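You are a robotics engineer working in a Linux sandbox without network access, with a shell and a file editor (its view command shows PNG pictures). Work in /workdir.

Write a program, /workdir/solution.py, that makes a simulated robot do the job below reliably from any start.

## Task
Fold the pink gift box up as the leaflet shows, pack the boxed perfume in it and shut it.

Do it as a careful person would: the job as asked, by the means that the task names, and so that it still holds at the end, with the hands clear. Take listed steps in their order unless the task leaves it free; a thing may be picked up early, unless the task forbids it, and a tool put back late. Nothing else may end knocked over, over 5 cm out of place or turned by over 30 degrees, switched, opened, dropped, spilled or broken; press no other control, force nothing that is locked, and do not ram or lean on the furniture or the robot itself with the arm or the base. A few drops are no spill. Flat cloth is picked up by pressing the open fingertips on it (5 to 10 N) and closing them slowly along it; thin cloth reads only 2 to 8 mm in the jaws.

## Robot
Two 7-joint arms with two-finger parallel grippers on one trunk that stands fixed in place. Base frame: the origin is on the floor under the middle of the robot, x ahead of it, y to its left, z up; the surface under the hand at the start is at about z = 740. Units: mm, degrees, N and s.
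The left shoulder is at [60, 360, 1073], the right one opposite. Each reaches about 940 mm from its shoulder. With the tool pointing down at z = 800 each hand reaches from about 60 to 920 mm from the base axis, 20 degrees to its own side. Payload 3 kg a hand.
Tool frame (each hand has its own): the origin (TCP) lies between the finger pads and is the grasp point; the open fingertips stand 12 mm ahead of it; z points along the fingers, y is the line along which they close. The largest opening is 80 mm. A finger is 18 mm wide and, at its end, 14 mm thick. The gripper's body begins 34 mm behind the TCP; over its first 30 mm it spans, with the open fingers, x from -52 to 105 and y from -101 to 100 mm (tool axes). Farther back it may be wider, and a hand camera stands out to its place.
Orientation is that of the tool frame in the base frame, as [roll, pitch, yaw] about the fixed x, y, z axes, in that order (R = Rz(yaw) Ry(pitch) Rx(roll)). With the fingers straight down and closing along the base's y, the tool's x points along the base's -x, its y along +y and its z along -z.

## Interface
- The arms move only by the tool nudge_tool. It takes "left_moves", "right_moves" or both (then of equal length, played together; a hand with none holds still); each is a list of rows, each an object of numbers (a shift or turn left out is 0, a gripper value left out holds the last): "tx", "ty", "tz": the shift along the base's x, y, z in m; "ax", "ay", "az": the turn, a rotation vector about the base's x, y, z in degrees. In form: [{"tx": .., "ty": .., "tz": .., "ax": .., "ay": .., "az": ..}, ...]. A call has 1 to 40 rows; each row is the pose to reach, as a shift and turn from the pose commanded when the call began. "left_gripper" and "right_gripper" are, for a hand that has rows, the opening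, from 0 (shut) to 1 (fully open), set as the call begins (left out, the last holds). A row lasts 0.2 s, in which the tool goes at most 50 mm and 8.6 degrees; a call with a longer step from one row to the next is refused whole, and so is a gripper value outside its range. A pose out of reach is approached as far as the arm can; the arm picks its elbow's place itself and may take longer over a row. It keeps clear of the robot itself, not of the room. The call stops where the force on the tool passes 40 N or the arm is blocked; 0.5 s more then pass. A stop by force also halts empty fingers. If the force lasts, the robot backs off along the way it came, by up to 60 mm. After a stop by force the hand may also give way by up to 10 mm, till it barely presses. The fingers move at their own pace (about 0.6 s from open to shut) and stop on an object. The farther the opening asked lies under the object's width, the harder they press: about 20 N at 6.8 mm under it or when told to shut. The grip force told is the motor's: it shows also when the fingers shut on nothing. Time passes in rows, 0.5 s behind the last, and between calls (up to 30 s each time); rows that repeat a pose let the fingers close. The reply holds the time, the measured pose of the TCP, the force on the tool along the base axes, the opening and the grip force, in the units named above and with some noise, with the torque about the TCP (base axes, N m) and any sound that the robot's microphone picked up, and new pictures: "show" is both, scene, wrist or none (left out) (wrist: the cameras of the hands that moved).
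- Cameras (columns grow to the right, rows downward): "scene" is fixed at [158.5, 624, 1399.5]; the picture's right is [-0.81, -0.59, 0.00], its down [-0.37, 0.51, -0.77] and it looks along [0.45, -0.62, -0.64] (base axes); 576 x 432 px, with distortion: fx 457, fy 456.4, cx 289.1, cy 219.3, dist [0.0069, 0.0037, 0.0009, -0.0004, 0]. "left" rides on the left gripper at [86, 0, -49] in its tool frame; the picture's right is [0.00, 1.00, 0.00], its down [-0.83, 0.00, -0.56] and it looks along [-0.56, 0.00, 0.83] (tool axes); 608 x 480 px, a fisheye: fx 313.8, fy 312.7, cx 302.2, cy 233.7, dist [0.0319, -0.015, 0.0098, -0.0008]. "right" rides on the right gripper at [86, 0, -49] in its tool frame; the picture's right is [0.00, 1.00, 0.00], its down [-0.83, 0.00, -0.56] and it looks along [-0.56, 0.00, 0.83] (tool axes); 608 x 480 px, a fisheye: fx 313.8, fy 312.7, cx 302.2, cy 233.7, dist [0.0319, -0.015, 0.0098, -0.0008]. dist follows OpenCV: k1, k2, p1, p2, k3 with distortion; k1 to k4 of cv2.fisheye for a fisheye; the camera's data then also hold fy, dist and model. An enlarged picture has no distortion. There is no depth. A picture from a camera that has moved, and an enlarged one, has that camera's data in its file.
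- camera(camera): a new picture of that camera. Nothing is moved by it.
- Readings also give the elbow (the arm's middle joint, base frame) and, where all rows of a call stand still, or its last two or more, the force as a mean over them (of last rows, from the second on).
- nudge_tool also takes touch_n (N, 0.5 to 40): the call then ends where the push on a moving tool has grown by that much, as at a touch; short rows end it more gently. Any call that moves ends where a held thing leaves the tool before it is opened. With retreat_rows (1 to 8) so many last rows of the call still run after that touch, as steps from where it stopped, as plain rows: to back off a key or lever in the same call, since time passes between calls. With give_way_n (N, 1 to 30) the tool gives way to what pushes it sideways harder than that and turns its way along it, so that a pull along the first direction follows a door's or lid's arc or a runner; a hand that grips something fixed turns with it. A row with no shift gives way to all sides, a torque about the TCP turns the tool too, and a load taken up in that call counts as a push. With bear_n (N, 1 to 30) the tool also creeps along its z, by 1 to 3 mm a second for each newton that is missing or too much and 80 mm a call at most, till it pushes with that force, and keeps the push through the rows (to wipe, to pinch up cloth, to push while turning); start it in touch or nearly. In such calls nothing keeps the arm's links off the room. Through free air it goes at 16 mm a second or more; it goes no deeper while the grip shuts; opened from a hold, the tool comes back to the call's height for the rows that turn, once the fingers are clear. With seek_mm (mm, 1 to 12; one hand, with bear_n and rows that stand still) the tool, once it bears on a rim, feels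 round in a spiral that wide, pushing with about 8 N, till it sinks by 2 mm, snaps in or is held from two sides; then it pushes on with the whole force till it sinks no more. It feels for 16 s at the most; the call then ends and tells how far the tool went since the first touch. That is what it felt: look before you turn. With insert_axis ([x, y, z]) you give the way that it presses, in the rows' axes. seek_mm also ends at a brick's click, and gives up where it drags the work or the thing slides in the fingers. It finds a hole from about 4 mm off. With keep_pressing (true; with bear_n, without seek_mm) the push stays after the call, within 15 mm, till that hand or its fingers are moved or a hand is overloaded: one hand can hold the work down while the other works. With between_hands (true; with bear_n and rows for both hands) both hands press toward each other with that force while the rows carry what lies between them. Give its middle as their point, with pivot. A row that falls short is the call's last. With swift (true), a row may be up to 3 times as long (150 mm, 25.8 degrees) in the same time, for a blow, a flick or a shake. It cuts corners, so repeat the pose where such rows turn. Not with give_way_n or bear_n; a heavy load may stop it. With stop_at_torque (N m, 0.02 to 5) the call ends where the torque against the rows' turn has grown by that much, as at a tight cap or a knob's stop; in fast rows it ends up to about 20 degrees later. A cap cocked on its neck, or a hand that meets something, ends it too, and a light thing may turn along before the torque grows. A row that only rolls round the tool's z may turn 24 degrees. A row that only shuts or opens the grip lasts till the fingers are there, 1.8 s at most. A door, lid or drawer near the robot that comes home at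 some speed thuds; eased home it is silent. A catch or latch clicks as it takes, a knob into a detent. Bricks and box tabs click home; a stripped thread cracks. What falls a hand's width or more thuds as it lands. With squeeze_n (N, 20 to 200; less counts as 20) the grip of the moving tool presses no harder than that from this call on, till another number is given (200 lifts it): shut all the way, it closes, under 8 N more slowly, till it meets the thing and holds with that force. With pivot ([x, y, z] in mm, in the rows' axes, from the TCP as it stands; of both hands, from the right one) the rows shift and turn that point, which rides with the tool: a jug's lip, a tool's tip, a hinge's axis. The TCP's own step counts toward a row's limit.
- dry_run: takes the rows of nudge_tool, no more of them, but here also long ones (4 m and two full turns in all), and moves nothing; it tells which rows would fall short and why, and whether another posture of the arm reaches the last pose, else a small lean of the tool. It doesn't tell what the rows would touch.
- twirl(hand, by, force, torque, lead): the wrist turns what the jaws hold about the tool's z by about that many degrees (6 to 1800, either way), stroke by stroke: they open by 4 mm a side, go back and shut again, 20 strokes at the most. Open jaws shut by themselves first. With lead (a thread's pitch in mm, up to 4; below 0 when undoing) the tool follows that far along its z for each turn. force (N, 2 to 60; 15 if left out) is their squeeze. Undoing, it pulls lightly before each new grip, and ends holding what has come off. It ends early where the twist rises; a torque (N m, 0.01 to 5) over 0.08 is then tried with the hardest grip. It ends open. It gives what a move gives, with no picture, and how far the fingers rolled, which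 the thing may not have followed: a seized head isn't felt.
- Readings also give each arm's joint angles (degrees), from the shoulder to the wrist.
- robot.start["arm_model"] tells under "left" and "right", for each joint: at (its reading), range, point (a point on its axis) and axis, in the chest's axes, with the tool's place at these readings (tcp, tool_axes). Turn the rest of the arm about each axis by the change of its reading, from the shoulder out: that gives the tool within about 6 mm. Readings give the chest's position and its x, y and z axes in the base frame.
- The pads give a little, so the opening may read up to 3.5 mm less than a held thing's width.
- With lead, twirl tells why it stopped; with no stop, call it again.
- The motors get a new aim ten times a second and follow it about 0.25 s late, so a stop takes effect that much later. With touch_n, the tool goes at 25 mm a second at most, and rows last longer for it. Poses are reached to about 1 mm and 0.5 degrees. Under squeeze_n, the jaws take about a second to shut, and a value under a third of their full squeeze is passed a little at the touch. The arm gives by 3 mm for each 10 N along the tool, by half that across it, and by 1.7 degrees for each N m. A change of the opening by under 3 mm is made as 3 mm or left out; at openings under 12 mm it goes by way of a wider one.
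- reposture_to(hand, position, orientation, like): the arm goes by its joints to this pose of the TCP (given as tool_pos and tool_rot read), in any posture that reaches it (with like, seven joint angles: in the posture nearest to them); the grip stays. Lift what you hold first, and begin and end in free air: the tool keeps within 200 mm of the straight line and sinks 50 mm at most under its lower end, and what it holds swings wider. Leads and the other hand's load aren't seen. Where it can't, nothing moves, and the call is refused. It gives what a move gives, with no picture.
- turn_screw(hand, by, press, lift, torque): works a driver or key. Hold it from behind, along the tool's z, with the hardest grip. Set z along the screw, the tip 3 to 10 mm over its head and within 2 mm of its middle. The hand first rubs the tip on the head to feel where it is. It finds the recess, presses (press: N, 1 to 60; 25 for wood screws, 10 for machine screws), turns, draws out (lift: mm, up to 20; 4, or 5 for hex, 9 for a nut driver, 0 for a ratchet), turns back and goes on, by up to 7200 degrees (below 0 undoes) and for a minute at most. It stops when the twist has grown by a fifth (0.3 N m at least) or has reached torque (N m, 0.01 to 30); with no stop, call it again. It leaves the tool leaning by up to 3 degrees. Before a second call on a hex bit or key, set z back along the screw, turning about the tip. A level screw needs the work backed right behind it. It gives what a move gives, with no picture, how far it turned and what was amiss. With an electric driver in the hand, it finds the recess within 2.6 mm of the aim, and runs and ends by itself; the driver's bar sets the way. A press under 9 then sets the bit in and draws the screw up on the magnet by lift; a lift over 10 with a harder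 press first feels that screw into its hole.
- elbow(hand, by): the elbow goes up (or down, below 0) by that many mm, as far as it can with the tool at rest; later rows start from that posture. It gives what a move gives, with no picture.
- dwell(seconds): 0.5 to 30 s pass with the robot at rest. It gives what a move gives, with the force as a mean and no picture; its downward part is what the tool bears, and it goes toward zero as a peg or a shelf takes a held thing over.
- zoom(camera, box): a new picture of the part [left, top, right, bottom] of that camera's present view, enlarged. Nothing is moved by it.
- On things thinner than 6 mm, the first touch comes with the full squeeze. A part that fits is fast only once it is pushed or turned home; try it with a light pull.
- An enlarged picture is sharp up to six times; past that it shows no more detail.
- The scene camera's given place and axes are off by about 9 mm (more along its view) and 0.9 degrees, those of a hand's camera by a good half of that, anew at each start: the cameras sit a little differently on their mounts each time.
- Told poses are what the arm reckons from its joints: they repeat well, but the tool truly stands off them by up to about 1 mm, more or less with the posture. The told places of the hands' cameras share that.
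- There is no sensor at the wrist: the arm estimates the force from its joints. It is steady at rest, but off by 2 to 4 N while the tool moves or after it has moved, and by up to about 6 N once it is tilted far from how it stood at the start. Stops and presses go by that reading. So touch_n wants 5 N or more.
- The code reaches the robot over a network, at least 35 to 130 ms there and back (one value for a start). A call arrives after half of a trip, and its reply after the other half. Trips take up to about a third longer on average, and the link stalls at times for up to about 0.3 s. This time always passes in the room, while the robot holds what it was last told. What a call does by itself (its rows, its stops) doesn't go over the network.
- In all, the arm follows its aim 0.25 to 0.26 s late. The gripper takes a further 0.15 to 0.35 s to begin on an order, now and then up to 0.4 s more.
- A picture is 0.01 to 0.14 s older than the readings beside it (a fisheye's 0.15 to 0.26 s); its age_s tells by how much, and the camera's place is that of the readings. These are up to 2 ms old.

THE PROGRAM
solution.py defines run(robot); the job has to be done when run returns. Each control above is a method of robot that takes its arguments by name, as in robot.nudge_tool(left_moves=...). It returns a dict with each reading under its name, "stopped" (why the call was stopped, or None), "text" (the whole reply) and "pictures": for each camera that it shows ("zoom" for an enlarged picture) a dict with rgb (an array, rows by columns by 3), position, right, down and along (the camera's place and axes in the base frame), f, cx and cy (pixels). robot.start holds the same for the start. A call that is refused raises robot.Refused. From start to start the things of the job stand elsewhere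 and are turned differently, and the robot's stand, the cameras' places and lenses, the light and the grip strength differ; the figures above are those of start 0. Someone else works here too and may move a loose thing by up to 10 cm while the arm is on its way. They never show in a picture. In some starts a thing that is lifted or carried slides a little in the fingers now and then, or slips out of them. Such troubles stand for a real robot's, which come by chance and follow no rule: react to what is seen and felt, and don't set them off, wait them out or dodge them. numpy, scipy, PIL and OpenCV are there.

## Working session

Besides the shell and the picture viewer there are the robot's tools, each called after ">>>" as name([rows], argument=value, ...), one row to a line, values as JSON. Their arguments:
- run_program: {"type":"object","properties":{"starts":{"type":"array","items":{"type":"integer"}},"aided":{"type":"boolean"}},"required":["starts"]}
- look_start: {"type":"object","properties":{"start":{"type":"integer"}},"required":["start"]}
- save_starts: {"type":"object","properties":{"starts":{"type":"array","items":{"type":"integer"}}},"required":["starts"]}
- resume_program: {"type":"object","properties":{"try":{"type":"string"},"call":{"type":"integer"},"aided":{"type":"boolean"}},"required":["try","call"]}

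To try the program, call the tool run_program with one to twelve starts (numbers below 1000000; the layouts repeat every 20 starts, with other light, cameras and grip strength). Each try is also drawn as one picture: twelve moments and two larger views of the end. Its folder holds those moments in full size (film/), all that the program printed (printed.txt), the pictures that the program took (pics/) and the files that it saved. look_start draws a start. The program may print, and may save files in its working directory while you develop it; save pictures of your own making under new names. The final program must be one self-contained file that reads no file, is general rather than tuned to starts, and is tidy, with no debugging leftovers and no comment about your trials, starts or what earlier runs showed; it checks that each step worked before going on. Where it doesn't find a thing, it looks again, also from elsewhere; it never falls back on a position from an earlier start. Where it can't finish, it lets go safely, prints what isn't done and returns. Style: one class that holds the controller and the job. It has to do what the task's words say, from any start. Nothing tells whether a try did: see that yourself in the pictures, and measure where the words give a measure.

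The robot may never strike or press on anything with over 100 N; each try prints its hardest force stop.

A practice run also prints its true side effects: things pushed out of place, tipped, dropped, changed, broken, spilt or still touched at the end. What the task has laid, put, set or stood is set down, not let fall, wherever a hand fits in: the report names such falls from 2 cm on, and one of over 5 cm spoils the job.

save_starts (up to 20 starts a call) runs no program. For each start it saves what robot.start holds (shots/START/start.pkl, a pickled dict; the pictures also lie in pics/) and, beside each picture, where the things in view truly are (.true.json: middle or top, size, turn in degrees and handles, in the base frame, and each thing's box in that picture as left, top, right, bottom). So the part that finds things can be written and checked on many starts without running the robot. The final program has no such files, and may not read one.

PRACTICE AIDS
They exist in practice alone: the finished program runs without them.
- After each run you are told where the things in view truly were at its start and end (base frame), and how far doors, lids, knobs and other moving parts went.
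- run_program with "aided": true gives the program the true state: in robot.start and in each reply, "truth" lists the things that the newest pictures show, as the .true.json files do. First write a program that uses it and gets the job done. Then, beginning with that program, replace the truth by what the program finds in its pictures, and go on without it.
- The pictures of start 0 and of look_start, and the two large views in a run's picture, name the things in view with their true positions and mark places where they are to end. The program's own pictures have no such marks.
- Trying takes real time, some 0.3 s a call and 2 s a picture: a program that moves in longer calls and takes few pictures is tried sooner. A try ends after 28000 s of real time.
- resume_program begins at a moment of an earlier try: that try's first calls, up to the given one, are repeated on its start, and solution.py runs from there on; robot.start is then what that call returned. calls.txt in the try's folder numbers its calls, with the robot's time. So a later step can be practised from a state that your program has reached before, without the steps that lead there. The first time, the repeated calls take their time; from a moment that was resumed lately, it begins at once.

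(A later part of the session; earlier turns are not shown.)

```bash
cd /workdir && awk '/## fold_wing\(1/{p=1} p' runs/049_start119/log.txt | cut -c1-230 | head -130
```

```text
## fold_wing(1,) 0
[304] hold_rim:623 t=552 L p=-97,-8,81 o=57.9 F=-1,-1,2 R F=-2,1,14 | lt=88 rt=88 lw=94 | d=1,1,-1
[305] hold_rim:625 t=554 L p=-97,-8,71 o=57.9 F=-2,-2,2 R F=-1,1,13 | lt=88 rt=88 lw=94 | d=1,1,-1
[306] hold_rim:626 t=555 L p=-97,-7,70 o=57.9 F=-3,-1,19 R F=-1,2,13 bear=20 | lt=88 rt=88 lw=94 | d=1,1,-1
[307] release:637 t=557 L F=-3,-0,19 R p=53,-53,37 o=30.0 F=-2,1,-0 | lt=88 rt=88 lw=94 | d=1,1,-1
[308] release:638 t=558 L F=-5,1,19 R p=114,-102,127 o=30.0 F=1,-0,-0 | lt=88 rt=88 lw=94 | d=1,1,-1
[309] stand_by:865 t=561 L F=-6,1,20 R p=200,-20,231 o=80.1 F=0,-1,-2 | lt=88 rt=88 lw=94 | d=1,1,-1
   look#31 q=0.55 place=455.7,72.4,-90.6  err=-0.0,-0.6,0.5
[312] stand_by:870 t=563 L F=-5,-0,19 R p=250,-20,302 o=80.1 F=-1,-1,-1 | lt=88 rt=88 lw=94 | d=0,1,-0
[313] swing:890 t=567 L p=-98,-8,70 o=57.9 F=-5,1,20 R p=250,-19,302 o=80.1 F=-4,-2,-0 q=-113,31,116,155,67,56,46 asked=-117,28,119,155,70,59,44 | lt=88 rt=88 lw=94 | d=0,1,-0
[314] stand_by:872 t=568 L F=-5,-0,20 R p=252,-0,203 o=80.1 F=-4,-2,-1 | lt=88 rt=88 lw=94 | d=0,1,-0
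[315] fold_wing:447 t=570 L F=-6,-0,21 R p=132,97,112 o=39.9 F=-4,-2,-0 | lt=88 rt=88 lw=94 | d=0,1,-0
[316] fold_wing:448 t=575 L F=-5,0,21 R p=78,42,112 o=39.9 F=-0,-2,-0 | lt=88 rt=88 lw=94 rw=116 | d=0,0,-0 tilt=1
[317] fold_wing:448 t=576 L F=-5,0,20 R p=71,46,112 o=39.9 F=-1,-3,0 | lt=88 rt=88 lw=94 rw=128 | d=0,0,-0 tilt=1
[318] fold_wing:450 t=577 L F=-5,0,21 R p=64,42,112 o=27.3 F=-1,0,-0 | lt=88 rt=88 lw=94 rw=139 | d=0,1,0
[319] fold_wing:450 t=579 L F=-5,1,21 R p=64,50,112 o=11.4 F=-5,-1,2 | lt=88 rt=88 lw=94 rw=163 | d=1,0,-0
[320] fold_wing:451 t=583 L p=-97,-8,70 o=57.9 F=-5,1,21 R p=64,50,112 o=11.4 F=-4,-1,2 | lt=88 rt=88 lw=94 rw=163 | d=1,0,-0
[321] fold_wing:452 t=585 L F=-5,-1,20 R p=139,35,112 o=39.6 F=-5,-1,2 | lt=88 rt=88 lw=94 rw=93 | d=1,0,-0
[322] stand_by:865 t=587 L F=-3,-1,19 R p=251,-0,201 o=79.5 F=-4,-1,-0 | lt=88 rt=88 lw=94 rw=93 | d=1,0,-0
   look#32 q=0.69 place=455.7,72.4,-90.6 rw=93/93 err=-1.1,-0.3,0.2
   q l -64,59,58,143,54,36,23 sw=51 r -78,28,77,150,70,55,30 sw=27 place 456,72,-91
## fold_flap 0
[325] stand_by:870 t=591 L F=-3,-0,19 R p=250,-20,303 o=79.5 F=-4,-1,-0 | lt=88 rt=88 lw=94 rw=93 | d=1,0,-0
[326] swing:890 t=594 L p=-97,-8,70 o=57.9 F=-3,-0,24 R p=249,-20,302 o=79.5 F=-1,-1,-0 q=-100,33,129,144,-28,62,-16 asked=-98,34,128,144,-30,62,-15 | lt=88 rt=88 lw=94 rw=93 | d=1,0,-0
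[327] stand_by:872 t=595 L F=-3,-1,19 R p=201,-20,232 o=79.5 F=0,0,-1 | lt=88 rt=88 lw=94 rw=93 | d=1,0,-0
[328] fold_flap:465 t=597 L F=-3,-2,19 R p=200,20,282 o=79.5 F=-0,-0,-1 | lt=88 rt=88 lw=94 rw=93 | d=1,0,-0
[329] fold_flap:469 t=599 L F=-1,0,20 R p=-0,51,206 o=39.6 F=1,1,-1 | lt=88 rt=88 lw=94 rw=93 | d=2,0,-0
[330] fold_flap:470 t=601 L F=-2,0,19 R p=-0,51,206 o=2.7 F=0,1,-1 | lt=88 rt=88 lw=94 rw=93 | d=2,0,-0
[331] fold_flap:471 t=604 L F=-2,0,21 R p=1,136,89 o=2.7 F=3,3,-0 | LID=-93 TUCK=126 lt=88 rt=88 lw=94 rw=93 | d=2,0,-0
[332] fold_flap:472 t=610 L p=-97,-8,70 o=57.9 F=-2,-0,20 R p=1,136,88 o=2.7 F=2,1,1 | LID=-93 TUCK=127 lt=88 rt=88 lw=94 rw=93 | d=2,0,-0
[333] fold_flap:473 t=611 L F=-2,0,20 R p=1,125,153 o=2.7 F=2,2,1 | LID=-59 TUCK=83 lt=88 rt=88 lw=94 rw=93 | d=2,-0,-1
[334] fold_flap:474 t=613 L F=-2,0,20 R p=0,124,153 o=35.7 F=2,1,-0 | LID=-56 TUCK=73 lt=88 rt=88 lw=94 rw=93 | d=2,-1,-1
[335] fold_flap:475 t=614 L F=-2,0,19 R p=-0,109,228 o=35.7 F=0,-0,-2 | LID=-56 TUCK=73 lt=88 rt=88 lw=94 rw=93 | d=2,-1,-1
[336] stand_by:865 t=616 L F=-2,0,19 R p=200,-20,232 o=80.1 F=1,0,-1 | LID=-56 TUCK=73 lt=88 rt=88 lw=94 | d=2,-1,-1
[337] stand_by:870 t=617 L F=-2,0,20 R p=250,-20,302 o=80.1 F=-2,-0,0 | LID=-56 TUCK=73 lt=88 rt=88 lw=94 | d=2,-1,-1
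[338] swing:890 t=620 L p=-96,-8,70 o=57.9 F=-2,-1,19 R p=250,-20,302 o=80.1 F=1,0,-1 q=-82,50,117,142,-46,73,-2 asked=-83,50,117,142,-46,73,-2 | LID=-56 TUCK=73 lt=88 rt=88 lw=94 | d=2,-1,-1
[339] stand_by:872 t=622 L F=-2,-0,19 R p=200,-21,232 o=80.1 F=1,0,-0 | LID=-56 TUCK=73 lt=88 rt=88 lw=94 | d=2,-1,-1
   look#33 q=0.79 place=455.4,71.5,-91.0 LID=-56/-56 TUCK=73/73 err=-1.3,0.2,0.3
   q l -64,59,58,143,54,36,23 sw=51 r -70,43,104,142,-49,61,3 sw=43 place 455,71,-91
## pack_perfume 0
[342] grasp_perfume:655 t=626 L F=-2,-0,21 R p=372,7,141 o=75.9 F=-0,-1,-0 | LID=-56 TUCK=73 lt=88 rt=88 lw=94 | d=1,-0,-0
   perfume#34 q=0.77 perfume=455,-301,90,0,0,15 true=456,-301,756,90.0,0
[345] grasp_perfume:655 t=629 L F=-2,0,19 R p=372,6,72 o=75.9 F=-1,0,-0 | LID=-56 TUCK=73 lt=88 rt=88 lw=94 | d=1,-0,-0
   perfume#35 q=0.98 perfume=455,-300,90,-0,0,15 true=456,-301,756,90.0,0
[348] grasp_perfume:663 t=632 L F=-2,-0,20 R p=372,6,27 o=75.9 F=-1,-0,-1 | LID=-56 TUCK=73 lt=88 rt=88 lw=94 | d=1,-0,-0
[349] grasp_perfume:664 t=636 L F=-2,-0,20 R p=372,6,28 o=44.7 F=-1,1,-1 | LID=-56 TUCK=73 lt=88 rt=88 lw=94 | d=1,-0,-0
   perfume#36 q=0.77 perfume=454,-300,-90,0,0,15 true=455,-301,756,90.0,0 underside=-0,1,29
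[352] carry:676 t=641 L F=-2,0,19 R p=152,-38,102 o=44.7 F=-2,0,-3 | lt=88 rt=88 lw=94 | d=1,0,-0
   perfume#37 q=0.84 perfume=413,-80,-91,0,0,89 true=414,-81,830,89.0,0 underside=-0,1,29
[355] carry:678 t=643 L F=-2,0,20 R p=152,-38,102 o=44.7 F=-2,0,-2 | lt=88 rt=88 lw=94 | d=1,0,-0
[356] carry:676 t=645 L F=-2,-0,19 R p=-0,3,101 o=44.7 F=-0,0,-2 | LID=-56 lt=88 rt=88 lw=94 rw=93 | d=1,0,-0
   perfume#38 q=0.61 perfume=457,71,-91,-1,0,88 true=458,70,829,89.0,0 underside=-0,1,30
[359] carry:678 t=647 L F=-2,-0,19 R p=0,3,102 o=44.7 F=-1,1,-2 | LID=-56 lt=88 rt=88 lw=94 rw=93 | d=1,0,-0
[360] set_down:686 t=651 L F=-1,0,19 R p=0,4,32 o=44.7 F=0,-0,-0 | LID=-82 lt=88 rt=88 | d=2,0,-0
[361] set_down:687 t=652 L F=-1,0,19 R p=0,3,31 o=56.4 F=-0,-4,2 | B=88 LID=-80 lt=88 rt=88 | d=2,2,1
[362] set_down:688 t=654 L F=-1,0,18 R p=0,-18,146 o=56.7 F=-1,-1,-2 | LID=-56 lt=88 rt=88 lw=94 rw=93 | d=1,2,1
[363] is_packed:500 t=655 L F=-1,0,19 R p=-15,-21,157 o=79.8 F=-1,1,-2 | LID=-56 TUCK=73 lt=88 rt=88 lw=94 rw=93 | d=1,2,1
   perfume#39 q=0.66 perfume=462,74,91,0,0,14 true=460,70,759,90.0,0
   q l -64,59,58,143,54,36,23 sw=51 r -18,61,79,115,-67,69,0 sw=59 place 455,71,-91
## shut_lid 0
[366] stand_by:865 t=659 L F=-2,0,1 R p=200,-19,232 o=79.8 F=-1,-0,-1 | LID=-56 lt=88 rt=88 lw=94 | d=6,2,1
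   look#40 q=0.70 place=456.1,66.9,-90.0  err=-1.1,-1.0,0.1
[369] raise_lid:530 t=663 L F=-1,-1,1 R p=-0,165,115 o=39.9 F=-1,-1,0 | LID=-56 TUCK=73 lt=88 lw=94 rw=93 | d=2,1,-0
[370] raise_lid:531 t=666 L F=-0,-2,1 R p=1,3,132 o=39.9 F=-0,1,-2 | LID=-18 TUCK=73 lt=88 rt=88 lw=93 rw=93 | d=2,-91,-0
[371] raise_lid:532 t=669 L p=-103,-8,50 o=57.9 F=-0,-2,1 R p=1,3,133 o=39.9 F=-0,1,-3 | LID=-18 TUCK=73 lt=88 rt=88 lw=93 rw=93 | d=2,-91,-0
[372] raise_lid:533 t=670 L F=-1,-0,-0 R p=1,76,234 o=39.9 F=-1,-1,0 | LID=-35 TUCK=73 lt=88 lw=93 rw=93 | d=2,-91,-0
[373] stand_by:865 t=673 L F=-0,0,1 R p=200,-21,232 o=79.8 F=0,0,0 | LID=-35 TUCK=73 lt=88 lw=93 rw=93 | d=2,-91,-0
   look#41 q=0.20,0.05 place=458.8,65.7,-89.5 LID=26/-35 err=-0.1,93.7,0.6
[376] tuck_lid:545 t=679 L F=-2,0,0 R p=-0,-7,157 o=79.8 F=-1,-0,1 | LID=-35 TUCK=73 lt=88 rt=88 lw=93 rw=93 | d=0,-94,-1
[377] tuck_lid:546 t=681 L F=-2,-0,0 R p=0,-58,128 o=79.8 F=-1,2,0 | LID=-51 TUCK=99 lt=88 rt=88 lw=93 rw=93 | d=0,-151,-0
[378] tuck_lid:548 t=683 L F=-2,-1,-0 R p=0,-40,128 o=60.0 F=-0,1,-1 | LID=-56 lt=88 rt=88 lw=93 rw=93 | d=0,-152,-1
[379] tuck_lid:549 t=685 L F=-2,0,0 R p=0,-28,110 o=45.0 F=-1,-0,2 | LID=-66 TUCK=105 lt=88 rt=88 lw=93 rw=93 | d=-0,-156,-0
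[380] tuck_lid:550 t=688 L F=-1,0,0 R p=-0,-33,83 o=38.4 F=3,0,1 | LID=-94 TUCK=116 lt=88 rt=88 lw=93 rw=93 | d=-1,-164,-1 tilt=3
[381] tuck_lid:551 t=690 L F=-0,-0,1 R p=-0,-8,88 o=41.1 F=-0,-0,-0 | LID=-67 TUCK=69 lt=88 rt=88 lw=93 rw=93 | d=-0,-174,0 tilt=16
[382] tuck_lid:553 t=692 L F=-1,-1,0 R p=-0,-13,76 o=41.1 F=-1,1,1 | LID=-70 TUCK=76 lt=88 rt=88 lw=93 rw=93 | d=-0,-174,0 tilt=19
[383] tuck_lid:554 t=694 L F=-1,-1,0 R p=0,-14,50 o=41.1 F=-1,-0,-0 bear=12 | LID=-52 TUCK=78 lt=88 rt=88 lw=93 rw=93 | d=-0,-170,1 tilt=44
[384] release:640 t=696 L p=-174,-9,110 o=57.9 F=-1,-0,1 | LID=-41 TUCK=80 lt=88 rt=88 lw=93 rw=93 | d=-1,-159,0 tilt=58
[385] stand_by:865 t=697 L p=-251,-1,202 o=79.8 F=-1,0,1 | LID=-41 TUCK=78 lt=88 rt=88 lw=93 rw=93 | d=-1,-160,0 tilt=58
[386] tuck_lid:556 t=699 R p=-0,-14,17 o=41.4 F=4,-2,10 bear=15 | LID=-8 TUCK=73 lt=88 rt=88 lw=93 rw=93 | d=-2,-122,0 tilt=85
[387] tuck_lid:557 t=700 R p=-0,-13,132 o=41.1 F=-0,-2,-0 | LID=-27 TUCK=73 lt=88 rt=88 lw=93 rw=93 | d=-1,-145,0 tilt=72
[388] stand_by:865 t=702 R p=200,-20,232 o=80.1 F=-1,1,0 | lt=88 rt=88 lw=93 rw=93 | d=-1,-144,0 tilt=72
[389] shut_lid:517 t=704 L p=-242,-0,88 o=79.8 F=-1,1,1 | LID=-27 TUCK=73 lt=88 rt=88 lw=93 rw=93 | d=-1,-144,0 tilt=72
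[390] shut_lid:518 t=707 L p=-242,-0,88 o=79.8 F=-1,1,0 R p=200,-21,232 o=80.1 F=-1,1,1 | LID=-27 TUCK=73 lt=88 rt=88 lw=93 rw=93 | d=-1,-144,0 tilt=72
   look#42 q=0.03,0.05 place=458.8,65.7,-89.5 LID=26/-27 TUCK=75/73 err=1.1,144.3,-0.1
[394] let_go:698 t=717 L p=-242,-0,88 o=79.8 F=-1,1,0 | LID=-27 TUCK=73 lt=88 rt=88 lw=93 rw=93 | d=-1,-144,0 tilt=72
[395] let_go:700 t=720 L p=-301,-1,270 o=79.8 F=-2,-2,1 | LID=-27 TUCK=73 lt=88 rt=88 lw=93 rw=93 | d=-1,-145,0 tilt=72
[396] stand_by:865 t=722 L p=-251,-0,202 o=79.8 F=-2,-0,3 | lt=88 rt=88 lw=93 rw=93 | d=-1,-144,0 tilt=72
   q l -91,28,69,145,50,69,35 sw=26 r -67,54,102,141,-57,69,6 sw=55 place 459,66,-89
## FAILED
## shut_lid 1
   look#43 q=0.02,0.12 place=458.8,65.7,-89.5 LID=26 TUCK=75 err=1.1,144.4,-0.1
[400] let_go:698 t=732 L p=-252,0,202 o=79.8 F=-2,-0,3 | lt=88 rt=88 lw=93 rw=93 | d=-1,-144,0 tilt=72
[401] let_go:700 t=734 L p=-310,1,270 o=79.8 F=-0,0,2 | LID=-27 TUCK=73 lt=88 rt=88 lw=93 rw=93 | d=-1,-145,0 tilt=72
[402] stand_by:865 t=736 L p=-251,-0,202 o=79.8 F=-1,1,-0 | lt=88 rt=88 lw=93 rw=93 | d=-1,-144,0 tilt=72
   q l -90,27,69,145,51,69,35 sw=25 r -67,54,102,141,-57,69,6 sw=55 place 459,66,-89
## FAILED
## shut_lid 2
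   look#44 q=0.02,0.13 place=458.8,65.7,-89.5 LID=26 TUCK=75 err=1.1,144.4,-0.1
[406] let_go:698 t=746 L p=-251,-0,202 o=79.8 F=-1,-0,-0 | lt=88 rt=88 lw=93 rw=93 | d=-1,-144,0 tilt=72
[407] let_go:700 t=748 L p=-310,-0,270 o=79.8 F=-1,0,-0 | LID=-27 TUCK=73 lt=88 rt=88 lw=93 rw=93 | d=-1,-145,0 tilt=72
[408] stand_by:865 t=749 L p=-251,-1,202 o=79.8 F=-1,-0,2 | lt=88 rt=88 lw=93 rw=93 | d=-1,-144,0 tilt=72
   q l -90,26,68,145,52,70,34 sw=24 r -67,54,102,141,-57,69,6 sw=55 place 459,66,-89
## FAILED
## shut_lid 3
   look#45 q=0.04,0.05 place=458.8,65.7,-89.5 LID=26 TUCK=75 err=1.1,144.4,-0.1
[412] let_go:698 t=760 L p=-251,-1,203 o=79.8 F=-1,-0,2 | lt=88 rt=88 lw=93 rw=93 | d=-1,-144,0 tilt=72
[413] let_go:700 t=763 L p=-310,-0,270 o=79.8 F=-1,0,1 | LID=-27 TUCK=73 lt=88 rt=88 lw=93 rw=93 | d=-1,-145,0 tilt=72
[414] stand_by:865 t=764 L p=-252,-0,202 o=79.8 F=-2,-1,1 | lt=88 rt=88 lw=93 rw=93 | d=-1,-144,0 tilt=72
   q l -89,26,67,145,52,70,34 sw=24 r -67,54,102,141,-57,69,6 sw=55 place 459,66,-89
## FAILED
[415] let_go:698 t=766 L p=-252,-0,202 o=79.8 F=-2,-0,1 | lt=88 rt=88 lw=93 rw=93 | d=-1,-144,0 tilt=72
[416] let_go:700 t=767 L p=-311,-0,270 o=79.8 F=-1,0,-0 | LID=-27 TUCK=73 lt=88 rt=88 lw=93 rw=93 | d=-1,-145,0 tilt=72
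[417] stand_by:865 t=769 L p=-252,-0,202 o=79.8 F=-1,0,1 | lt=88 rt=88 lw=93 rw=93 | d=-1,-144,0 tilt=72
```

```bash
cd /workdir && awk '/## fold_wing\(1/{p=1} p' runs/049_start117/log.txt | cut -c1-200 | sed 's/lt=8[0-9] //; s/rt=8[0-9] //' | head -100
```

```text
## fold_wing(1,) 0
[281] hold_rim:623 t=497 L p=-97,-8,81 o=60.0 F=-1,-0,-1 R F=3,3,13 | ri=92 lw=96 | d=-3,-1,-0
[282] hold_rim:625 t=498 L p=-97,-8,72 o=57.0 F=-1,-0,9 R F=3,1,15 | ri=92 lw=96 | d=-3,-1,-0
[283] hold_rim:626 t=500 L p=-94,-8,71 o=57.0 F=4,-2,17 R F=2,2,14 bear=20 | lt=95 li=86 ri=92 lw=96 | d=-3,-1,-0
[284] release:637 t=501 L F=3,-2,21 R p=51,-56,37 o=29.9 F=2,1,0 | lt=95 li=85 ri=92 lw=96 | d=-3,-1,-0
[285] release:638 t=503 L F=1,-1,21 R p=111,-105,127 o=29.9 F=1,2,-0 | lt=95 li=85 ri=92 lw=96 | d=-3,-1,-0
[286] stand_by:865 t=505 L F=3,-1,19 R p=201,-20,231 o=80.0 F=-0,-0,-1 | lt=95 li=85 ri=92 lw=96 | d=-4,-1,-0
   look#29 q=0.68 place=535.5,71.3,-90.7  err=0.8,1.4,0.1
[289] stand_by:870 t=508 L F=1,-2,18 R p=250,-21,302 o=80.0 F=2,0,-1 | lt=95 li=85 ri=92 lw=96 | d=-1,-1,0
[290] swing:890 t=511 L p=-92,-9,71 o=57.1 F=2,-3,19 R p=250,-20,302 o=80.0 F=1,2,1 q=-90,26,93,141,67,59,46 asked=-90,25,93,141,68,60,46 | lt=95 li=85 ri=92 lw=96 | d=-1,-1,0
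[291] stand_by:872 t=512 L F=2,-3,19 R p=252,0,202 o=80.0 F=2,4,2 | lt=95 li=85 ri=92 lw=96 | d=-1,-1,0
[292] fold_wing:447 t=514 L F=2,-3,19 R p=133,99,112 o=40.0 F=2,2,0 | lt=95 li=85 lw=96 | d=-1,-1,-0
[293] fold_wing:448 t=519 L F=-1,-5,20 R p=78,44,112 o=39.9 F=5,3,1 | lt=95 li=85 ri=92 lw=96 rw=112 | d=-1,-1,-0 tilt=2
[294] fold_wing:448 t=520 L F=-1,-5,20 R p=71,48,112 o=40.0 F=4,3,1 | lt=95 li=85 ri=92 lw=96 rw=127 | d=-1,-1,-0 tilt=2
[295] fold_wing:450 t=521 L F=-0,-5,20 R p=64,43,113 o=27.1 F=3,3,1 | lt=95 li=85 ri=92 lw=96 rw=135 | d=-2,-1,-0 tilt=1
[296] fold_wing:450 t=523 L F=1,-3,20 R p=64,51,112 o=11.4 F=2,3,1 | lt=95 li=85 ri=92 lw=96 rw=161 | d=-2,-1,-0
[297] fold_wing:451 t=528 L p=-92,-9,71 o=57.1 F=1,-3,19 R p=64,51,112 o=11.4 F=2,3,1 | lt=95 li=85 ri=92 lw=96 rw=161 | d=-2,-1,0
[298] fold_wing:452 t=530 L F=-1,-2,18 R p=139,36,112 o=40.4 F=2,3,0 | lt=95 li=85 ri=92 lw=96 rw=93 | d=-2,-1,-0
[299] stand_by:865 t=531 L F=1,-2,19 R p=252,1,202 o=80.0 F=2,3,1 | lt=95 li=85 ri=92 lw=96 rw=93 | d=-2,-1,-0
   look#30 q=0.61 place=535.5,71.3,-90.7 rw=90/93 err=1.5,1.4,0.1
   q l -55,61,55,130,51,40,30 sw=49 r -66,39,68,136,61,50,38 sw=36 place 535,71,-91
## fold_flap 0
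[302] stand_by:870 t=534 L F=2,-0,18 R p=249,-20,302 o=80.0 F=2,3,0 | lt=95 li=85 ri=92 lw=96 rw=93 | d=-2,-1,0
[303] swing:890 t=537 L p=-92,-9,71 o=57.1 F=-0,-3,19 R p=250,-19,301 o=80.0 F=1,0,1 q=-80,30,108,131,-32,63,-18 asked=-81,29,109,131,-31,63,-19 | lt=95 li=85 ri=92 lw=96 rw=93 | d=-2,-1,0
[304] stand_by:872 t=539 L F=1,-1,23 R p=199,-21,233 o=80.0 F=2,0,-2 | lt=95 li=85 ri=92 lw=96 rw=93 | d=-2,-1,0
[305] fold_flap:465 t=540 L F=1,-4,20 R p=201,21,282 o=80.0 F=1,1,-1 | lt=95 li=85 ri=92 lw=96 rw=93 | d=-2,-1,0
[306] fold_flap:469 t=542 L F=3,-2,22 R p=-1,50,205 o=40.0 F=0,1,0 | lt=95 li=85 ri=92 lw=96 rw=93 | d=-2,-1,0
[307] fold_flap:470 t=544 L F=2,-1,19 R p=-1,50,205 o=2.8 F=-0,2,0 | lt=95 li=85 ri=92 lw=96 rw=93 | d=-2,-1,0
[308] fold_flap:471 t=548 L F=3,1,18 R p=-0,137,89 o=2.8 F=-1,3,2 | B=88 LID=-91 TUCK=126 lt=95 li=85 lw=96 rw=93 | d=-2,-1,-0
[309] fold_flap:472 t=553 L p=-92,-9,71 o=57.1 F=3,1,18 R p=1,136,88 o=2.8 F=1,1,2 | B=88 LID=-92 TUCK=126 lt=95 li=85 lw=96 rw=93 | d=-2,-2,-0
[310] fold_flap:473 t=554 L F=3,1,17 R p=0,124,153 o=2.8 F=-1,0,0 | LID=-57 TUCK=82 lt=95 li=85 ri=92 lw=96 rw=92 | d=-2,-2,-0
[311] fold_flap:474 t=556 L F=2,-3,20 R p=1,125,153 o=35.7 F=2,2,-0 | LID=-55 TUCK=73 lt=95 li=85 ri=92 lw=96 rw=92 | d=-2,-2,-0
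[312] fold_flap:475 t=557 L F=2,-4,20 R p=1,110,228 o=35.7 F=2,2,-2 | LID=-55 TUCK=73 lt=95 li=85 ri=92 lw=96 rw=92 | d=-2,-2,-0
[313] stand_by:865 t=559 L F=3,-2,21 R p=201,-20,231 o=80.0 F=1,1,-2 | LID=-55 TUCK=73 lt=95 li=85 ri=92 lw=96 | d=-2,-2,-0
[314] stand_by:870 t=560 L F=-0,-3,23 R p=250,-20,303 o=80.0 F=1,1,0 | LID=-55 TUCK=73 lt=95 li=85 ri=92 lw=96 | d=-2,-2,-0
[315] swing:890 t=562 L p=-92,-9,71 o=57.0 F=1,-3,19 R p=250,-20,301 o=80.0 F=1,1,-0 q=-72,46,105,129,-47,73,-8 asked=-72,47,105,129,-47,74,-7 | LID=-55 TUCK=73 lt=95 li=85 ri=92 lw=96 | d=-2,-2
[316] stand_by:872 t=563 L F=1,-2,20 R p=200,-19,232 o=80.0 F=1,0,-0 | LID=-55 TUCK=73 lt=95 li=85 ri=92 lw=96 | d=-2,-2,-0
   look#31 q=0.72 place=535.7,72.3,-91.1 LID=-55/-55 TUCK=73/73 err=0.7,1.9,-0.1
   q l -55,60,55,130,51,40,30 sw=49 r -58,43,91,129,-50,63,-3 sw=45 place 536,72,-91
## pack_perfume 0
[319] grasp_perfume:655 t=567 L F=-1,-3,22 R p=373,7,143 o=76.0 F=0,1,1 | LID=-55 TUCK=73 lt=95 li=85 ri=92 lw=96 | d=-1,-2,0
   perfume#32 q=0.78 perfume=535,-300,90,0,0,15 true=534,-301,756,90.0,0
[322] grasp_perfume:655 t=570 L F=0,-3,19 R p=372,6,71 o=76.0 F=1,2,0 | LID=-55 TUCK=73 lt=95 li=85 ri=92 lw=96 | d=-1,-2,0
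   perfume#33 q=0.80 perfume=535,-300,90,-0,0,15 true=534,-301,756,90.0,0
[325] grasp_perfume:663 t=573 L F=-0,-3,19 R p=373,6,27 o=76.0 F=-1,1,0 | LID=-55 TUCK=73 lt=95 li=85 ri=92 lw=96 | d=-1,-2,0
[326] grasp_perfume:664 t=577 L F=0,-3,19 R p=373,6,27 o=44.8 F=-2,1,0 | LID=-55 TUCK=73 lt=95 li=85 ri=92 lw=96 | d=-1,-2,0
   perfume#34 q=0.79 perfume=535,-300,-90,-0,0,15 true=534,-301,756,90.0,0 underside=-1,-1,28
[329] carry:676 t=582 L F=0,-4,20 R p=153,-41,101 o=44.8 F=1,-1,-1 | lt=95 li=85 ri=92 lw=96 | d=-1,-2,-0
   perfume#35 q=0.72 perfume=493,-79,-91,0,0,88 true=492,-80,829,89.0,0 underside=-0,-1,29
[332] carry:678 t=584 L F=-0,-4,20 R p=153,-41,100 o=44.8 F=1,-1,-1 | lt=95 li=85 ri=92 lw=96 | d=-1,-2,-0
[333] carry:676 t=586 L F=0,-4,20 R p=1,1,100 o=44.8 F=2,0,0 | LID=-55 lt=95 li=85 ri=92 lw=96 rw=92 | d=-1,-2,0
   perfume#36 q=0.61 perfume=537,72,-91,-0,0,88 true=537,71,829,89.0,0 underside=-0,-1,29
[336] carry:678 t=588 L F=0,-4,20 R p=0,0,102 o=44.8 F=1,0,-1 | LID=-55 lt=95 li=85 ri=92 lw=96 rw=92 | d=-1,-2,0
[337] set_down:686 t=592 L F=0,-3,20 R p=0,2,32 o=44.8 F=1,2,2 | LID=-82 lt=95 li=85 ri=92 | d=-1,-2,0
[338] set_down:687 t=593 L F=0,-3,20 R p=0,0,31 o=56.6 F=1,-2,2 | B=88 LID=-80 lt=95 li=85 ri=92 | d=-1,-2,0
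[339] set_down:688 t=595 L F=-0,-4,20 R p=1,-21,146 o=56.8 F=-0,-0,1 | LID=-55 lt=95 li=85 ri=92 lw=96 rw=92 | d=-1,-2,0
[340] is_packed:500 t=596 L F=0,-1,20 R p=-16,-20,157 o=79.8 F=0,0,1 | LID=-55 TUCK=73 lt=95 li=85 ri=92 lw=96 rw=92 | d=-1,-2,0
   perfume#37 q=0.78 perfume=540,74,89,0,0,16 true=537,72,759,89.0,0
   q l -55,60,55,130,51,40,30 sw=49 r -14,63,74,102,-65,71,-9 sw=59 place 536,72,-91
## shut_lid 0
[343] stand_by:865 t=599 L F=1,-2,19 R p=200,-20,232 o=79.8 F=0,0,-0 | LID=-55 TUCK=73 lt=95 li=85 ri=92 lw=96 | d=-1,-2,0
   look#38 q=0.77 place=535.7,72.4,-90.8  err=0.9,1.7,-0.1
[346] raise_lid:530 t=604 L F=1,-2,20 R p=-1,166,115 o=40.2 F=0,0,1 | LID=-55 TUCK=73 lt=95 li=85 ri=92 lw=96 rw=92 | d=-1,-2,0
[347] raise_lid:531 t=607 L F=1,-2,19 R p=1,3,134 o=40.2 F=1,4,3 | LID=44 TUCK=73 lt=95 li=85 ri=92 lw=110 rw=92 | d=-1,-2,0
[348] raise_lid:532 t=610 L p=-91,-9,71 o=57.0 F=1,-2,19 R p=1,3,134 o=40.2 F=1,3,2 | LID=44 TUCK=73 lt=95 li=85 ri=92 lw=107 rw=92 | d=-1,-2,0
[349] raise_lid:533 t=611 L F=1,-1,19 R p=1,74,234 o=40.2 F=0,0,-0 | LID=7 TUCK=73 lt=95 li=85 ri=92 lw=98 rw=92 | d=-1,-2,0
[350] stand_by:865 t=614 L F=1,-2,23 R p=199,-20,232 o=80.0 F=-1,1,-0 | LID=7 TUCK=73 lt=95 li=85 ri=92 lw=96 rw=92 | d=-1,-2,0
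   look#39 q=0.75 place=535.3,72.1,-90.7 LID=6/7 err=1.2,1.4,0.0
[353] tuck_lid:545 t=618 L F=2,-2,19 R p=-0,25,159 o=80.0 F=1,1,-1 | LID=7 TUCK=73 lt=95 li=85 ri=92 lw=96 rw=92 | d=-1,-1,0
[354] tuck_lid:546 t=620 L F=3,-1,20 R p=1,-57,128 o=80.0 F=0,3,2 | LID=51 TUCK=73 lt=95 li=85 lw=105 rw=92 | d=-1,-2,-1
[355] tuck_lid:548 t=622 L F=2,-2,20 R p=1,-40,127 o=56.9 F=2,3,2 | LID=48 TUCK=73 lt=95 li=85 lw=99 rw=92 | d=-1,-2,-1
[356] tuck_lid:549 t=623 L F=2,-1,19 R p=1,-29,110 o=46.1 F=-1,-2,3 | LID=50 TUCK=104 lt=95 li=85 ri=92 lw=99 rw=92 | d=-1,-2,-1
[357] tuck_lid:550 t=626 L F=2,-1,19 R p=1,-33,86 o=40.8 F=2,-2,7 | LID=68 TUCK=116 lt=95 li=85 lw=99 rw=92 | d=-1,-2,-1
[358] tuck_lid:551 t=627 L F=3,-0,19 R p=1,-34,90 o=37.3 F=-1,-0,2 STOP stopped in row 3 (right hand): the held thing left the tool; the commanded pose is now the measured one | LID=69 TUCK=112 lt=95 
[359] tuck_lid:551 t=629 L F=2,-1,19 R p=-0,-10,89 o=40.7 F=-0,-1,2 | LID=76 TUCK=99 lt=95 li=85 ri=92 lw=109 rw=92 | d=-1,-2,-1
[360] tuck_lid:553 t=631 L F=2,-1,18 R p=-0,-12,89 o=40.6 F=5,1,30 | LID=79 TUCK=98 lt=95 li=84 ri=92 lw=121 rw=92 | d=-1,-2,-1
[361] tuck_lid:554 t=632 L F=1,-3,20 R p=-0,-14,74 o=40.6 F=1,-1,3 bear=12 | lt=95 li=85 ri=92 lw=96 rw=92 | d=-1,-2,-1
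[362] release:640 t=634 L p=-164,-10,126 o=57.0 F=-1,-1,-0 | TUCK=88 lt=95 li=85 ri=92 lw=96 rw=92 | d=-1,-2,-1
[363] stand_by:865 t=635 L p=-251,0,202 o=80.0 F=1,-1,-1 | TUCK=88 lt=94 li=85 ri=92 lw=96 rw=92 | d=-2,-2,-1
[364] tuck_lid:556 t=637 R p=-1,-14,71 o=40.0 F=3,-5,15 bear=15 | TUCK=88 lt=94 li=85 ri=92 lw=96 rw=92 | d=-2,-2,-1
[365] tuck_lid:557 t=638 R p=0,-14,185 o=40.5 F=1,1,-2 | TUCK=88 lt=94 li=85 ri=92 lw=96 rw=92 | d=-1,-2,-1
[366] stand_by:865 t=640 R p=200,-20,232 o=80.0 F=-0,-0,0 | lt=94 li=85 ri=92 lw=96 rw=92 | d=-2,-2,-1
[367] shut_lid:517 t=641 L p=-242,-0,87 o=80.0 F=1,-1,1 | lt=94 li=85 ri=92 lw=96 rw=92 | d=-2,-2,-1
[368] shut_lid:518 t=644 L p=-242,0,88 o=80.0 F=1,-1,0 R p=199,-20,232 o=80.0 F=-1,1,-0 | lt=94 li=85 ri=92 lw=96 rw=92 | d=-2,-2,-1
   look#40 q=0.75 place=534.3,71.9,-91.5 LID=91/92 TUCK=85/88 err=1.7,0.9,0.3
[372] stand_by:865 t=650 L p=-251,-0,203 o=80.0 F=1,-2,-0 | lt=94 li=85 ri=92 lw=96 rw=92 | d=-2,-1,-0
   q l -77,39,61,130,44,67,44 sw=33 r -58,50,93,129,-56,68,1 sw=52 place 534,72,-91
```

```bash
cd /workdir && ls runs | awk -F_ '{print $1}' | uniq -c | tail -12; for f in runs/04[3-69]_*/log.txt; do echo -n "$f "; grep -E "raise_lid:[0-9]+ t=[0-9]+ L p=" $f | head -1 | sed -E 's/.* L (p=[^ ]+) o=[^ ]+ (F=[^ ]+).*\| (.*)\| (d=.*)/\1 \2 \3 \4/; s/lt=8[0-9] //; s/rt=8[0-9] //' | tr -d '\n'; echo; done
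```

```text
      3 038
      3 039
      1 040
      3 041
      2 042
      8 043
      6 044
      8 045
      8 046
     10 047
     10 048
      3 049
runs/043_start12/log.txt p=-91,-9,71 F=0,0,20 LID=44 TUCK=72 lt=95 li=85 lw=112 rw=93  d=0,-0,0
runs/043_start13/log.txt p=-90,-8,71 F=2,4,18 LID=44 TUCK=74 lt=95 li=85 ri=93 lw=111 rw=94  d=-0,-0,-0
runs/043_start15/log.txt p=-91,-8,72 F=-2,-0,21 LID=44 TUCK=73 lt=95 li=84 lw=107 rw=94  d=0,0,0
runs/043_start16/log.txt p=-91,-9,71 F=1,0,22 LID=44 TUCK=73 lt=95 li=85 lw=107 rw=94  d=-0,0,0
runs/043_start17/log.txt p=-91,-8,70 F=1,-1,21 LID=45 TUCK=73 lt=95 li=85 ri=92 lw=109 rw=94  d=0,-0,-0
runs/043_start5/log.txt p=-91,-8,74 F=-1,-2,21 LID=44 TUCK=73 lt=95 li=85 ri=92 lw=104 rw=93  d=-0,-0,-0
runs/043_start6/log.txt 
runs/043_start7/log.txt p=-91,-8,70 F=0,1,22 LID=44 TUCK=73 lt=95 li=85 lw=109 rw=95  d=-0,-1,-0
runs/044_start20/log.txt p=-99,-8,70 F=-1,0,19 LID=43 TUCK=74 lw=95 rw=94  d=-0,0,-0
runs/044_start22/log.txt p=-97,-10,70 F=-0,-3,20 LID=44 TUCK=73 lw=94 rw=95  d=2,0,0
runs/044_start23/log.txt 
runs/044_start26/log.txt 
runs/044_start28/log.txt p=-90,-9,70 F=-1,-3,20 LID=44 TUCK=73 lt=95 li=85 ri=92 lw=111 rw=92  d=1,-0,0
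runs/044_start30/log.txt 
runs/045_start26/log.txt p=-91,-10,70 F=1,-2,19 LID=44 TUCK=73 lt=95 li=85 ri=92 lw=107 rw=93  d=-0,1,0
runs/045_start30/log.txt p=-97,-8,70 F=-3,-1,19 LID=44 TUCK=73 lt=94 li=86 ri=92 lw=94 rw=92  d=2,0,0
runs/045_start31/log.txt p=-98,-10,70 F=-4,1,21 LID=43 TUCK=73 lw=96 rw=95  d=2,-2,1
runs/045_start32/log.txt p=-90,-12,71 F=-1,-3,20 LID=43 TUCK=73 lt=95 li=85 lw=101 rw=92  d=1,-2,0
runs/045_start34/log.txt p=-98,-9,70 F=-4,-1,21 LID=43 TUCK=73 lw=92 rw=95  d=1,-0,-0
runs/045_start38/log.txt p=-98,-9,70 F=-0,-1,18 LID=43 TUCK=73 ri=92 lw=94 rw=93  d=1,1,-0
runs/045_start39/log.txt p=-98,-8,70 F=-2,3,21 LID=43 TUCK=73 ri=92 lw=94 rw=94  d=1,1,-0
runs/045_start44/log.txt p=-91,-11,70 F=1,-0,20 LID=44 TUCK=73 lt=95 li=84 ri=92 lw=107  d=-0,-1,-0
runs/046_start21/log.txt p=-90,-10,70 F=4,0,20 LID=43 TUCK=76 lt=95 li=84 lw=104 rw=94  d=1,-1,-0
runs/046_start25/log.txt p=-93,-9,71 F=-1,1,21 LID=43 TUCK=73 lt=95 li=85 ri=92 lw=93 rw=92  d=1,-0,-0
runs/046_start27/log.txt p=-97,-8,70 F=1,-0,20 LID=42 TUCK=73 ri=92 lw=95 rw=95  d=2,-0,0
runs/046_start29/log.txt p=-97,-10,70 F=-2,1,20 LID=43 TUCK=73 lw=95 rw=94  d=1,0,0
runs/046_start33/log.txt p=-90,-10,70 F=-1,2,21 LID=44 TUCK=73 lt=95 li=85 lw=105  d=1,-1,0
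runs/046_start35/log.txt p=-90,-11,71 F=3,4,19 LID=43 TUCK=73 lt=95 li=84 lw=103 rw=94  d=1,-1,0
runs/046_start36/log.txt p=-90,-10,71 F=1,-1,21 LID=43 TUCK=73 lt=95 li=84 lw=101 rw=93  d=1,-1,0
runs/046_start37/log.txt p=-90,-9,71 F=2,-2,20 LID=44 TUCK=73 lt=95 li=85 ri=92 lw=104  d=1,-0,-0
runs/049_start116/log.txt p=-99,-10,70 F=-4,-2,20 LID=43 TUCK=73 ri=92 lw=93 rw=96  d=1,-1,0
runs/049_start117/log.txt p=-91,-9,71 F=1,-2,19 LID=44 TUCK=73 lt=95 li=85 ri=92 lw=107 rw=92  d=-1,-2,0
runs/049_start119/log.txt p=-103,-8,50 F=-0,-2,1 LID=-18 TUCK=73 lw=93 rw=93  d=2,-91,-0
```

```bash
cd /workdir && ls -t old | head -8; for f in runs/04[3-69]_*/log.txt; do echo -n "$f "; grep -E "hold_rim:" $f | head -3 | sed -E 's/.* L p=([^ ]+) o=[^ ]+ F=([^ ]+).*\| (d=[^ ]*).*/\1 F\2 \3 ;/' | tr -d '\n'; echo; done
```

```text
final_047.py
src_043
runs/043_start12/log.txt -93,-8,81 F-2,-0,-1 d=1,0,-0 ;-94,-8,72 F-1,-1,7 d=0,0,-0 ;-92,-9,71 F1,-1,18 d=0,0,-0 ;
runs/043_start13/log.txt -94,-8,82 F2,2,-2 d=0,0,-0 ;-94,-8,72 F3,2,6 d=0,0,-0 ;-91,-8,71 F6,2,18 d=0,0,-0 ;
runs/043_start15/log.txt -93,-8,81 F-2,-2,-1 d=0,-0,-0 ;-93,-8,73 F-2,-2,10 d=0,-0,-0 ;-92,-8,72 F-0,-2,19 d=0,-0,-0 ;
runs/043_start16/log.txt -95,-7,81 F3,2,-3 d=-0,-0,0 ;-93,-9,72 F2,-1,5 d=-0,-0,0 ;-92,-9,71 F3,1,21 d=-0,-0,0 ;
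runs/043_start17/log.txt -93,-8,81 F1,1,-2 d=-0,0,0 ;-94,-8,72 F1,1,5 d=-0,0,0 ;-91,-8,71 F5,0,19 d=-0,0,0 ;
runs/043_start5/log.txt -94,-8,81 F-1,-1,0 d=0,-0,-0 ;-93,-8,75 F-1,-0,16 d=0,0,-0 ;-91,-8,74 F2,-0,19 d=0,-0,-0 ;
runs/043_start6/log.txt -94,-8,80 F-1,1,2 d=-0,-0,0 ;-94,-8,73 F-0,1,9 d=-0,0,0 ;-92,-8,71 F4,-0,15 d=-0,0,0 ;
runs/043_start7/log.txt -94,-8,81 F0,1,-1 d=-0,0,0 ;-93,-8,72 F0,0,6 d=-0,0,0 ;-91,-9,71 F1,-0,19 d=-0,-0,0 ;
runs/044_start20/log.txt -96,-9,80 F-0,-0,0 d=0,1,-0 ;-98,-8,71 F-2,-0,2 d=0,1,-0 ;-98,-8,70 F-2,-1,21 d=0,1,-0 ;
runs/044_start22/log.txt -97,-7,82 F0,-5,-1 d=1,2,-0 ;-97,-8,71 F-0,-4,3 d=1,2,-0 ;-97,-8,70 F-3,-4,18 d=1,2,-0 ;
runs/044_start23/log.txt -97,-8,82 F0,4,-3 d=2,0,-1 ;-98,-8,71 F0,2,-0 d=2,0,-1 ;-96,-8,70 F-2,2,19 d=2,0,-1 ;
runs/044_start26/log.txt 
runs/044_start28/log.txt -97,-8,81 F0,1,0 d=-1,1,-0 ;-97,-8,72 F-0,0,7 d=-1,1,-0 ;-97,-8,72 F-0,0,18 d=-1,1,-0 ;
runs/044_start30/log.txt -98,-8,81 F1,-1,1 d=0,1,-0 ;-96,-8,72 F1,-0,4 d=0,1,-0 ;-96,-8,72 F1,-2,18 d=0,1,-0 ;
runs/045_start26/log.txt -98,-7,82 F1,1,-3 d=-0,2,-0 ;-96,-8,72 F2,0,6 d=-0,2,0 ;-95,-9,72 F2,-1,21 d=-0,2,0 ;
runs/045_start30/log.txt -97,-8,81 F-2,1,0 d=-0,1,-0 ;-96,-9,72 F-0,-0,8 d=-0,1,-0 ;-96,-9,72 F-0,-0,20 d=-0,1,-0 ;
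runs/045_start31/log.txt -97,-8,81 F-2,2,2 d=-0,-0,0 ;-97,-8,73 F-3,1,10 d=-0,-0,0 ;-96,-8,72 F-3,0,22 d=-0,-0,0 ;
runs/045_start32/log.txt -97,-8,81 F-2,-2,1 d=-1,1,-0 ;-97,-8,72 F-2,-3,8 d=-1,1,-0 ;-96,-8,72 F-2,-3,20 d=-1,1,-0 ;
runs/045_start34/log.txt -97,-8,81 F-2,2,2 d=1,0,-0 ;-97,-7,71 F-3,1,6 d=1,0,-0 ;-97,-8,70 F-5,1,20 d=1,0,-0 ;
runs/045_start38/log.txt -98,-8,82 F1,1,-1 d=1,0,-1 ;-98,-8,71 F-0,0,3 d=1,0,-1 ;-97,-8,70 F-1,1,20 d=1,0,-1 ;
runs/045_start39/log.txt -96,-8,81 F-2,5,-2 d=0,1,-0 ;-98,-7,70 F-3,4,0 d=0,1,-0 ;-98,-7,70 F-6,4,22 d=0,1,-0 ;
runs/045_start44/log.txt -97,-8,81 F0,-2,0 d=-0,1,-0 ;-97,-7,72 F-1,-2,7 d=-0,1,-0 ;-96,-7,72 F-1,-2,19 d=-0,1,-0 ;
runs/046_start21/log.txt -98,-7,81 F5,-1,-3 d=-0,0,-0 ;-96,-8,72 F5,-0,3 d=-0,0,-0 ;-95,-8,71 F7,-1,21 d=-0,0,-0 ;
runs/046_start25/log.txt -97,-8,81 F-2,-1,1 d=1,1,-0 ;-96,-8,72 F-3,-2,6 d=1,1,-0 ;-96,-8,72 F-2,-1,22 d=1,1,-0 ;
runs/046_start27/log.txt -98,-8,81 F-0,-3,-0 d=1,2,-0 ;-98,-8,71 F-1,-2,2 d=1,2,-0 ;-97,-7,70 F-2,-0,19 d=1,2,-0 ;
runs/046_start29/log.txt -97,-8,80 F-1,1,3 d=1,2,-0 ;-97,-8,72 F-1,1,8 d=1,2,-0 ;-96,-8,72 F-2,1,20 d=1,2,-0 ;
runs/046_start33/log.txt -97,-7,81 F-0,2,0 d=1,0,-0 ;-96,-8,72 F-0,1,8 d=1,0,-0 ;-96,-9,71 F1,1,21 d=1,0,-0 ;
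runs/046_start35/log.txt -97,-8,81 F2,0,-1 d=-0,1,0 ;-96,-8,72 F2,1,4 d=-0,1,0 ;-95,-9,72 F2,2,19 d=-0,1,0 ;
runs/046_start36/log.txt -99,-8,81 F1,0,-3 d=-0,0,-0 ;-97,-8,72 F1,1,3 d=-0,0,-0 ;-95,-8,72 F3,0,18 d=-0,0,-0 ;
runs/046_start37/log.txt -96,-8,81 F-1,1,-2 d=-0,1,-0 ;-97,-8,72 F-0,1,4 d=-0,1,-0 ;-96,-8,72 F-1,1,17 d=-0,1,-0 ;
runs/049_start116/log.txt -97,-8,81 F-4,-3,6 d=0,0,-0 ;-98,-8,71 F-5,-1,9 d=0,0,-0 ;-98,-8,70 F-4,-1,21 d=0,0,-0 ;
runs/049_start117/log.txt -97,-8,81 F-1,-0,-1 d=-3,-1,-0 ;-97,-8,72 F-1,-0,9 d=-3,-1,-0 ;-94,-8,71 F4,-2,17 d=-3,-1,-0 ;
runs/049_start119/log.txt -97,-8,81 F-1,-1,2 d=1,1,-1 ;-97,-8,71 F-2,-2,2 d=1,1,-1 ;-97,-7,70 F-3,-1,19 d=1,1,-1 ;
```

```bash
cd /workdir && cat runs/048_start117/printed.txt runs/048_start116/printed.txt; cat tools/off.py tools/seq.py; cat /tmp/t9.py; ls runs/048_start117 runs/048_start117/pics | head -70 | tr '\n' ' '
```

```text
Broken off: stopped in row 8 (right hand): the force on the tool passed its limit at 46 N (the readings are from after the stop); the commanded pose is now the measured one
The perfume is packed and the box is shut.
Broken off: the box has slipped
The perfume is packed and the box is shut.
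import sys,time,types;sys.path.insert(0,'/workdir/tools')
from data import *
np.set_printoptions(precision=1,suppress=True,linewidth=200)
exec(compile(''.join(open('/workdir/src/'+f).read() for f in('a_head.py','b_job.py','c_move.py','d_see.py','e_fit.py','dbg.py')),'sol','exec'))
def packer():
    return GiftBoxPacker(types.SimpleNamespace(start=pickle.load(open('/workdir/shots/0/start.pkl','rb'))))
def pics(c,r): return [c.prepare(s['pic'],s['side']) for s in r['shots']]
def show(c,p,shape,v,k=2,crop=True,label=''):
    _,px,n,en=c.trace(p,shape,v);o,cl=c.find_edges(p,shape.colour,px,n,3)
    im=cv2.resize(p['rgb'][:,:,::-1],None,fx=k,fy=k,interpolation=cv2.INTER_CUBIC)
    for a,b,e,w,z in zip(px,n,o,cl*en,en):
        A=tuple(((a+.5)*k*8-4).astype(int).tolist())
        cv2.circle(im,A,10,(0,255,0) if w>.5 and abs(e)<1.5 else (255,0,0) if z else (255,255,255),-1,cv2.LINE_AA,3)
        if w>.5: cv2.line(im,A,tuple(((a+b*e*6+.5)*k*8-4).astype(int).tolist()),(0,255,255),1,cv2.LINE_AA,3)
    if crop and len(px):
        lo=np.maximum(px.min(0)-20,0).astype(int)*k;hi=(px.max(0)+20).astype(int)*k;im=im[lo[1]:hi[1],lo[0]:hi[0]].copy()
    cv2.putText(im,label,(4,20),0,0.7,(255,255,255),2);return im
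def calib(c,r):
    P=pics(c,r);v=np.r_[500,130,-90,np.zeros(17)]
    v=c.search_box(P[:2],v,240,np.arange(-180,180,10.))
    sp=np.r_[30,30,10,np.zeros(17)]
    v,q=c.fit(P[:2],c.blank,v,sp,(16,10))
    v,q=c.fit(P,c.blank,v,sp,(20,14,8,5,3,3),True);return v,q,P
RUNS=sorted(glob.glob('/workdir/runs/043_*'))+['/workdir/runs/041_start1','/workdir/runs/041_start9']
import sys,glob,cv2,numpy as np
ims=[]
for a in sys.argv[1:]:
    d,ix=a.split(':');F=[f for f in sorted(glob.glob(f'/workdir/runs/{d}/pics/*.png')) if '/000_' not in f]
    for i in ix.split(','):
        im=cv2.resize(cv2.imread(F[int(i)]),(304,240),interpolation=cv2.INTER_AREA);cv2.putText(im,d.split('start')[1]+':'+i,(4,22),0,.7,(255,255,255),2);ims.append(im)
while len(ims)%5: ims.append(ims[0]*0)
cv2.imwrite('/workdir/view/seq.png',np.vstack([np.hstack(ims[i:i+5]) for i in range(0,len(ims),5)]))
import sys;sys.path.insert(0,'/workdir/tools')
from off import *
for d in sorted(glob.glob('/workdir/runs/04[56]_start*')):
    R=looks(d);r=[x for x in R if x['kind']=='look'][-1];out=[]
    for tuck,bent in ((None,{'lid':91}),(45,{'lid':91}),(None,{'lid':91,'tuck flap':88})):
        c=packer();p=r['prior'];c.place=p['place'].copy();c.angles=dict(p['angles']);c.loose=set(p['loose']);c.mounts={k:v.copy() for k,v in p['mounts'].items()};c.bent=dict(bent)
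        if tuck: c.angles['tuck flap']=tuck
        P=pics(c,r);c.pictures=lambda s:P
        q=[];mb=c.match_box
        def m(*a): z=mb(*a);q.append(z[1]);return z
        c.match_box=m;c.look(SIDES);out.append(f"lid={c.angles['lid']:.1f} tuck={c.angles['tuck flap']:.0f} q={max(q):.2f}")
    print(d[-11:],' | '.join(out),flush=True)
runs/048_start117: calls.txt film film.png pics printed.txt solution.py  runs/048_start117/pics: 000_left.json 000_left.png 000_right.json 000_right.png 000_scene.json 000_scene.png 003_left.json 003_left.png 004_right.json 004_right.png 011_left.json 011_left.png 012_right.json 012_right.png 015_left.json 015_left.png 016_right.json 016_right.png 020_right.json 020_right.png 024_right.json 024_right.png 029_right.json 029_right.png 032_right.json 032_right.png 040_right.json 040_right.png 043_left.json 043_left.png 044_right.json 044_right.png 052_left.json 052_left.png 053_right.json 053_right.png 068_left.json 068_left.png 083_left.json 083_left.png 084_right.json 084_right.png 088_left.json 088_left.png 089_right.json 089_right.png 096_left.json 096_left.png 097_right.json 097_right.png 104_left.json 104_left.png 117_left.json 117_left.png 127_left.json 127_left.png 140_left.json 140_left.png 151_left.json 151_left.png 159_right.json 
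```

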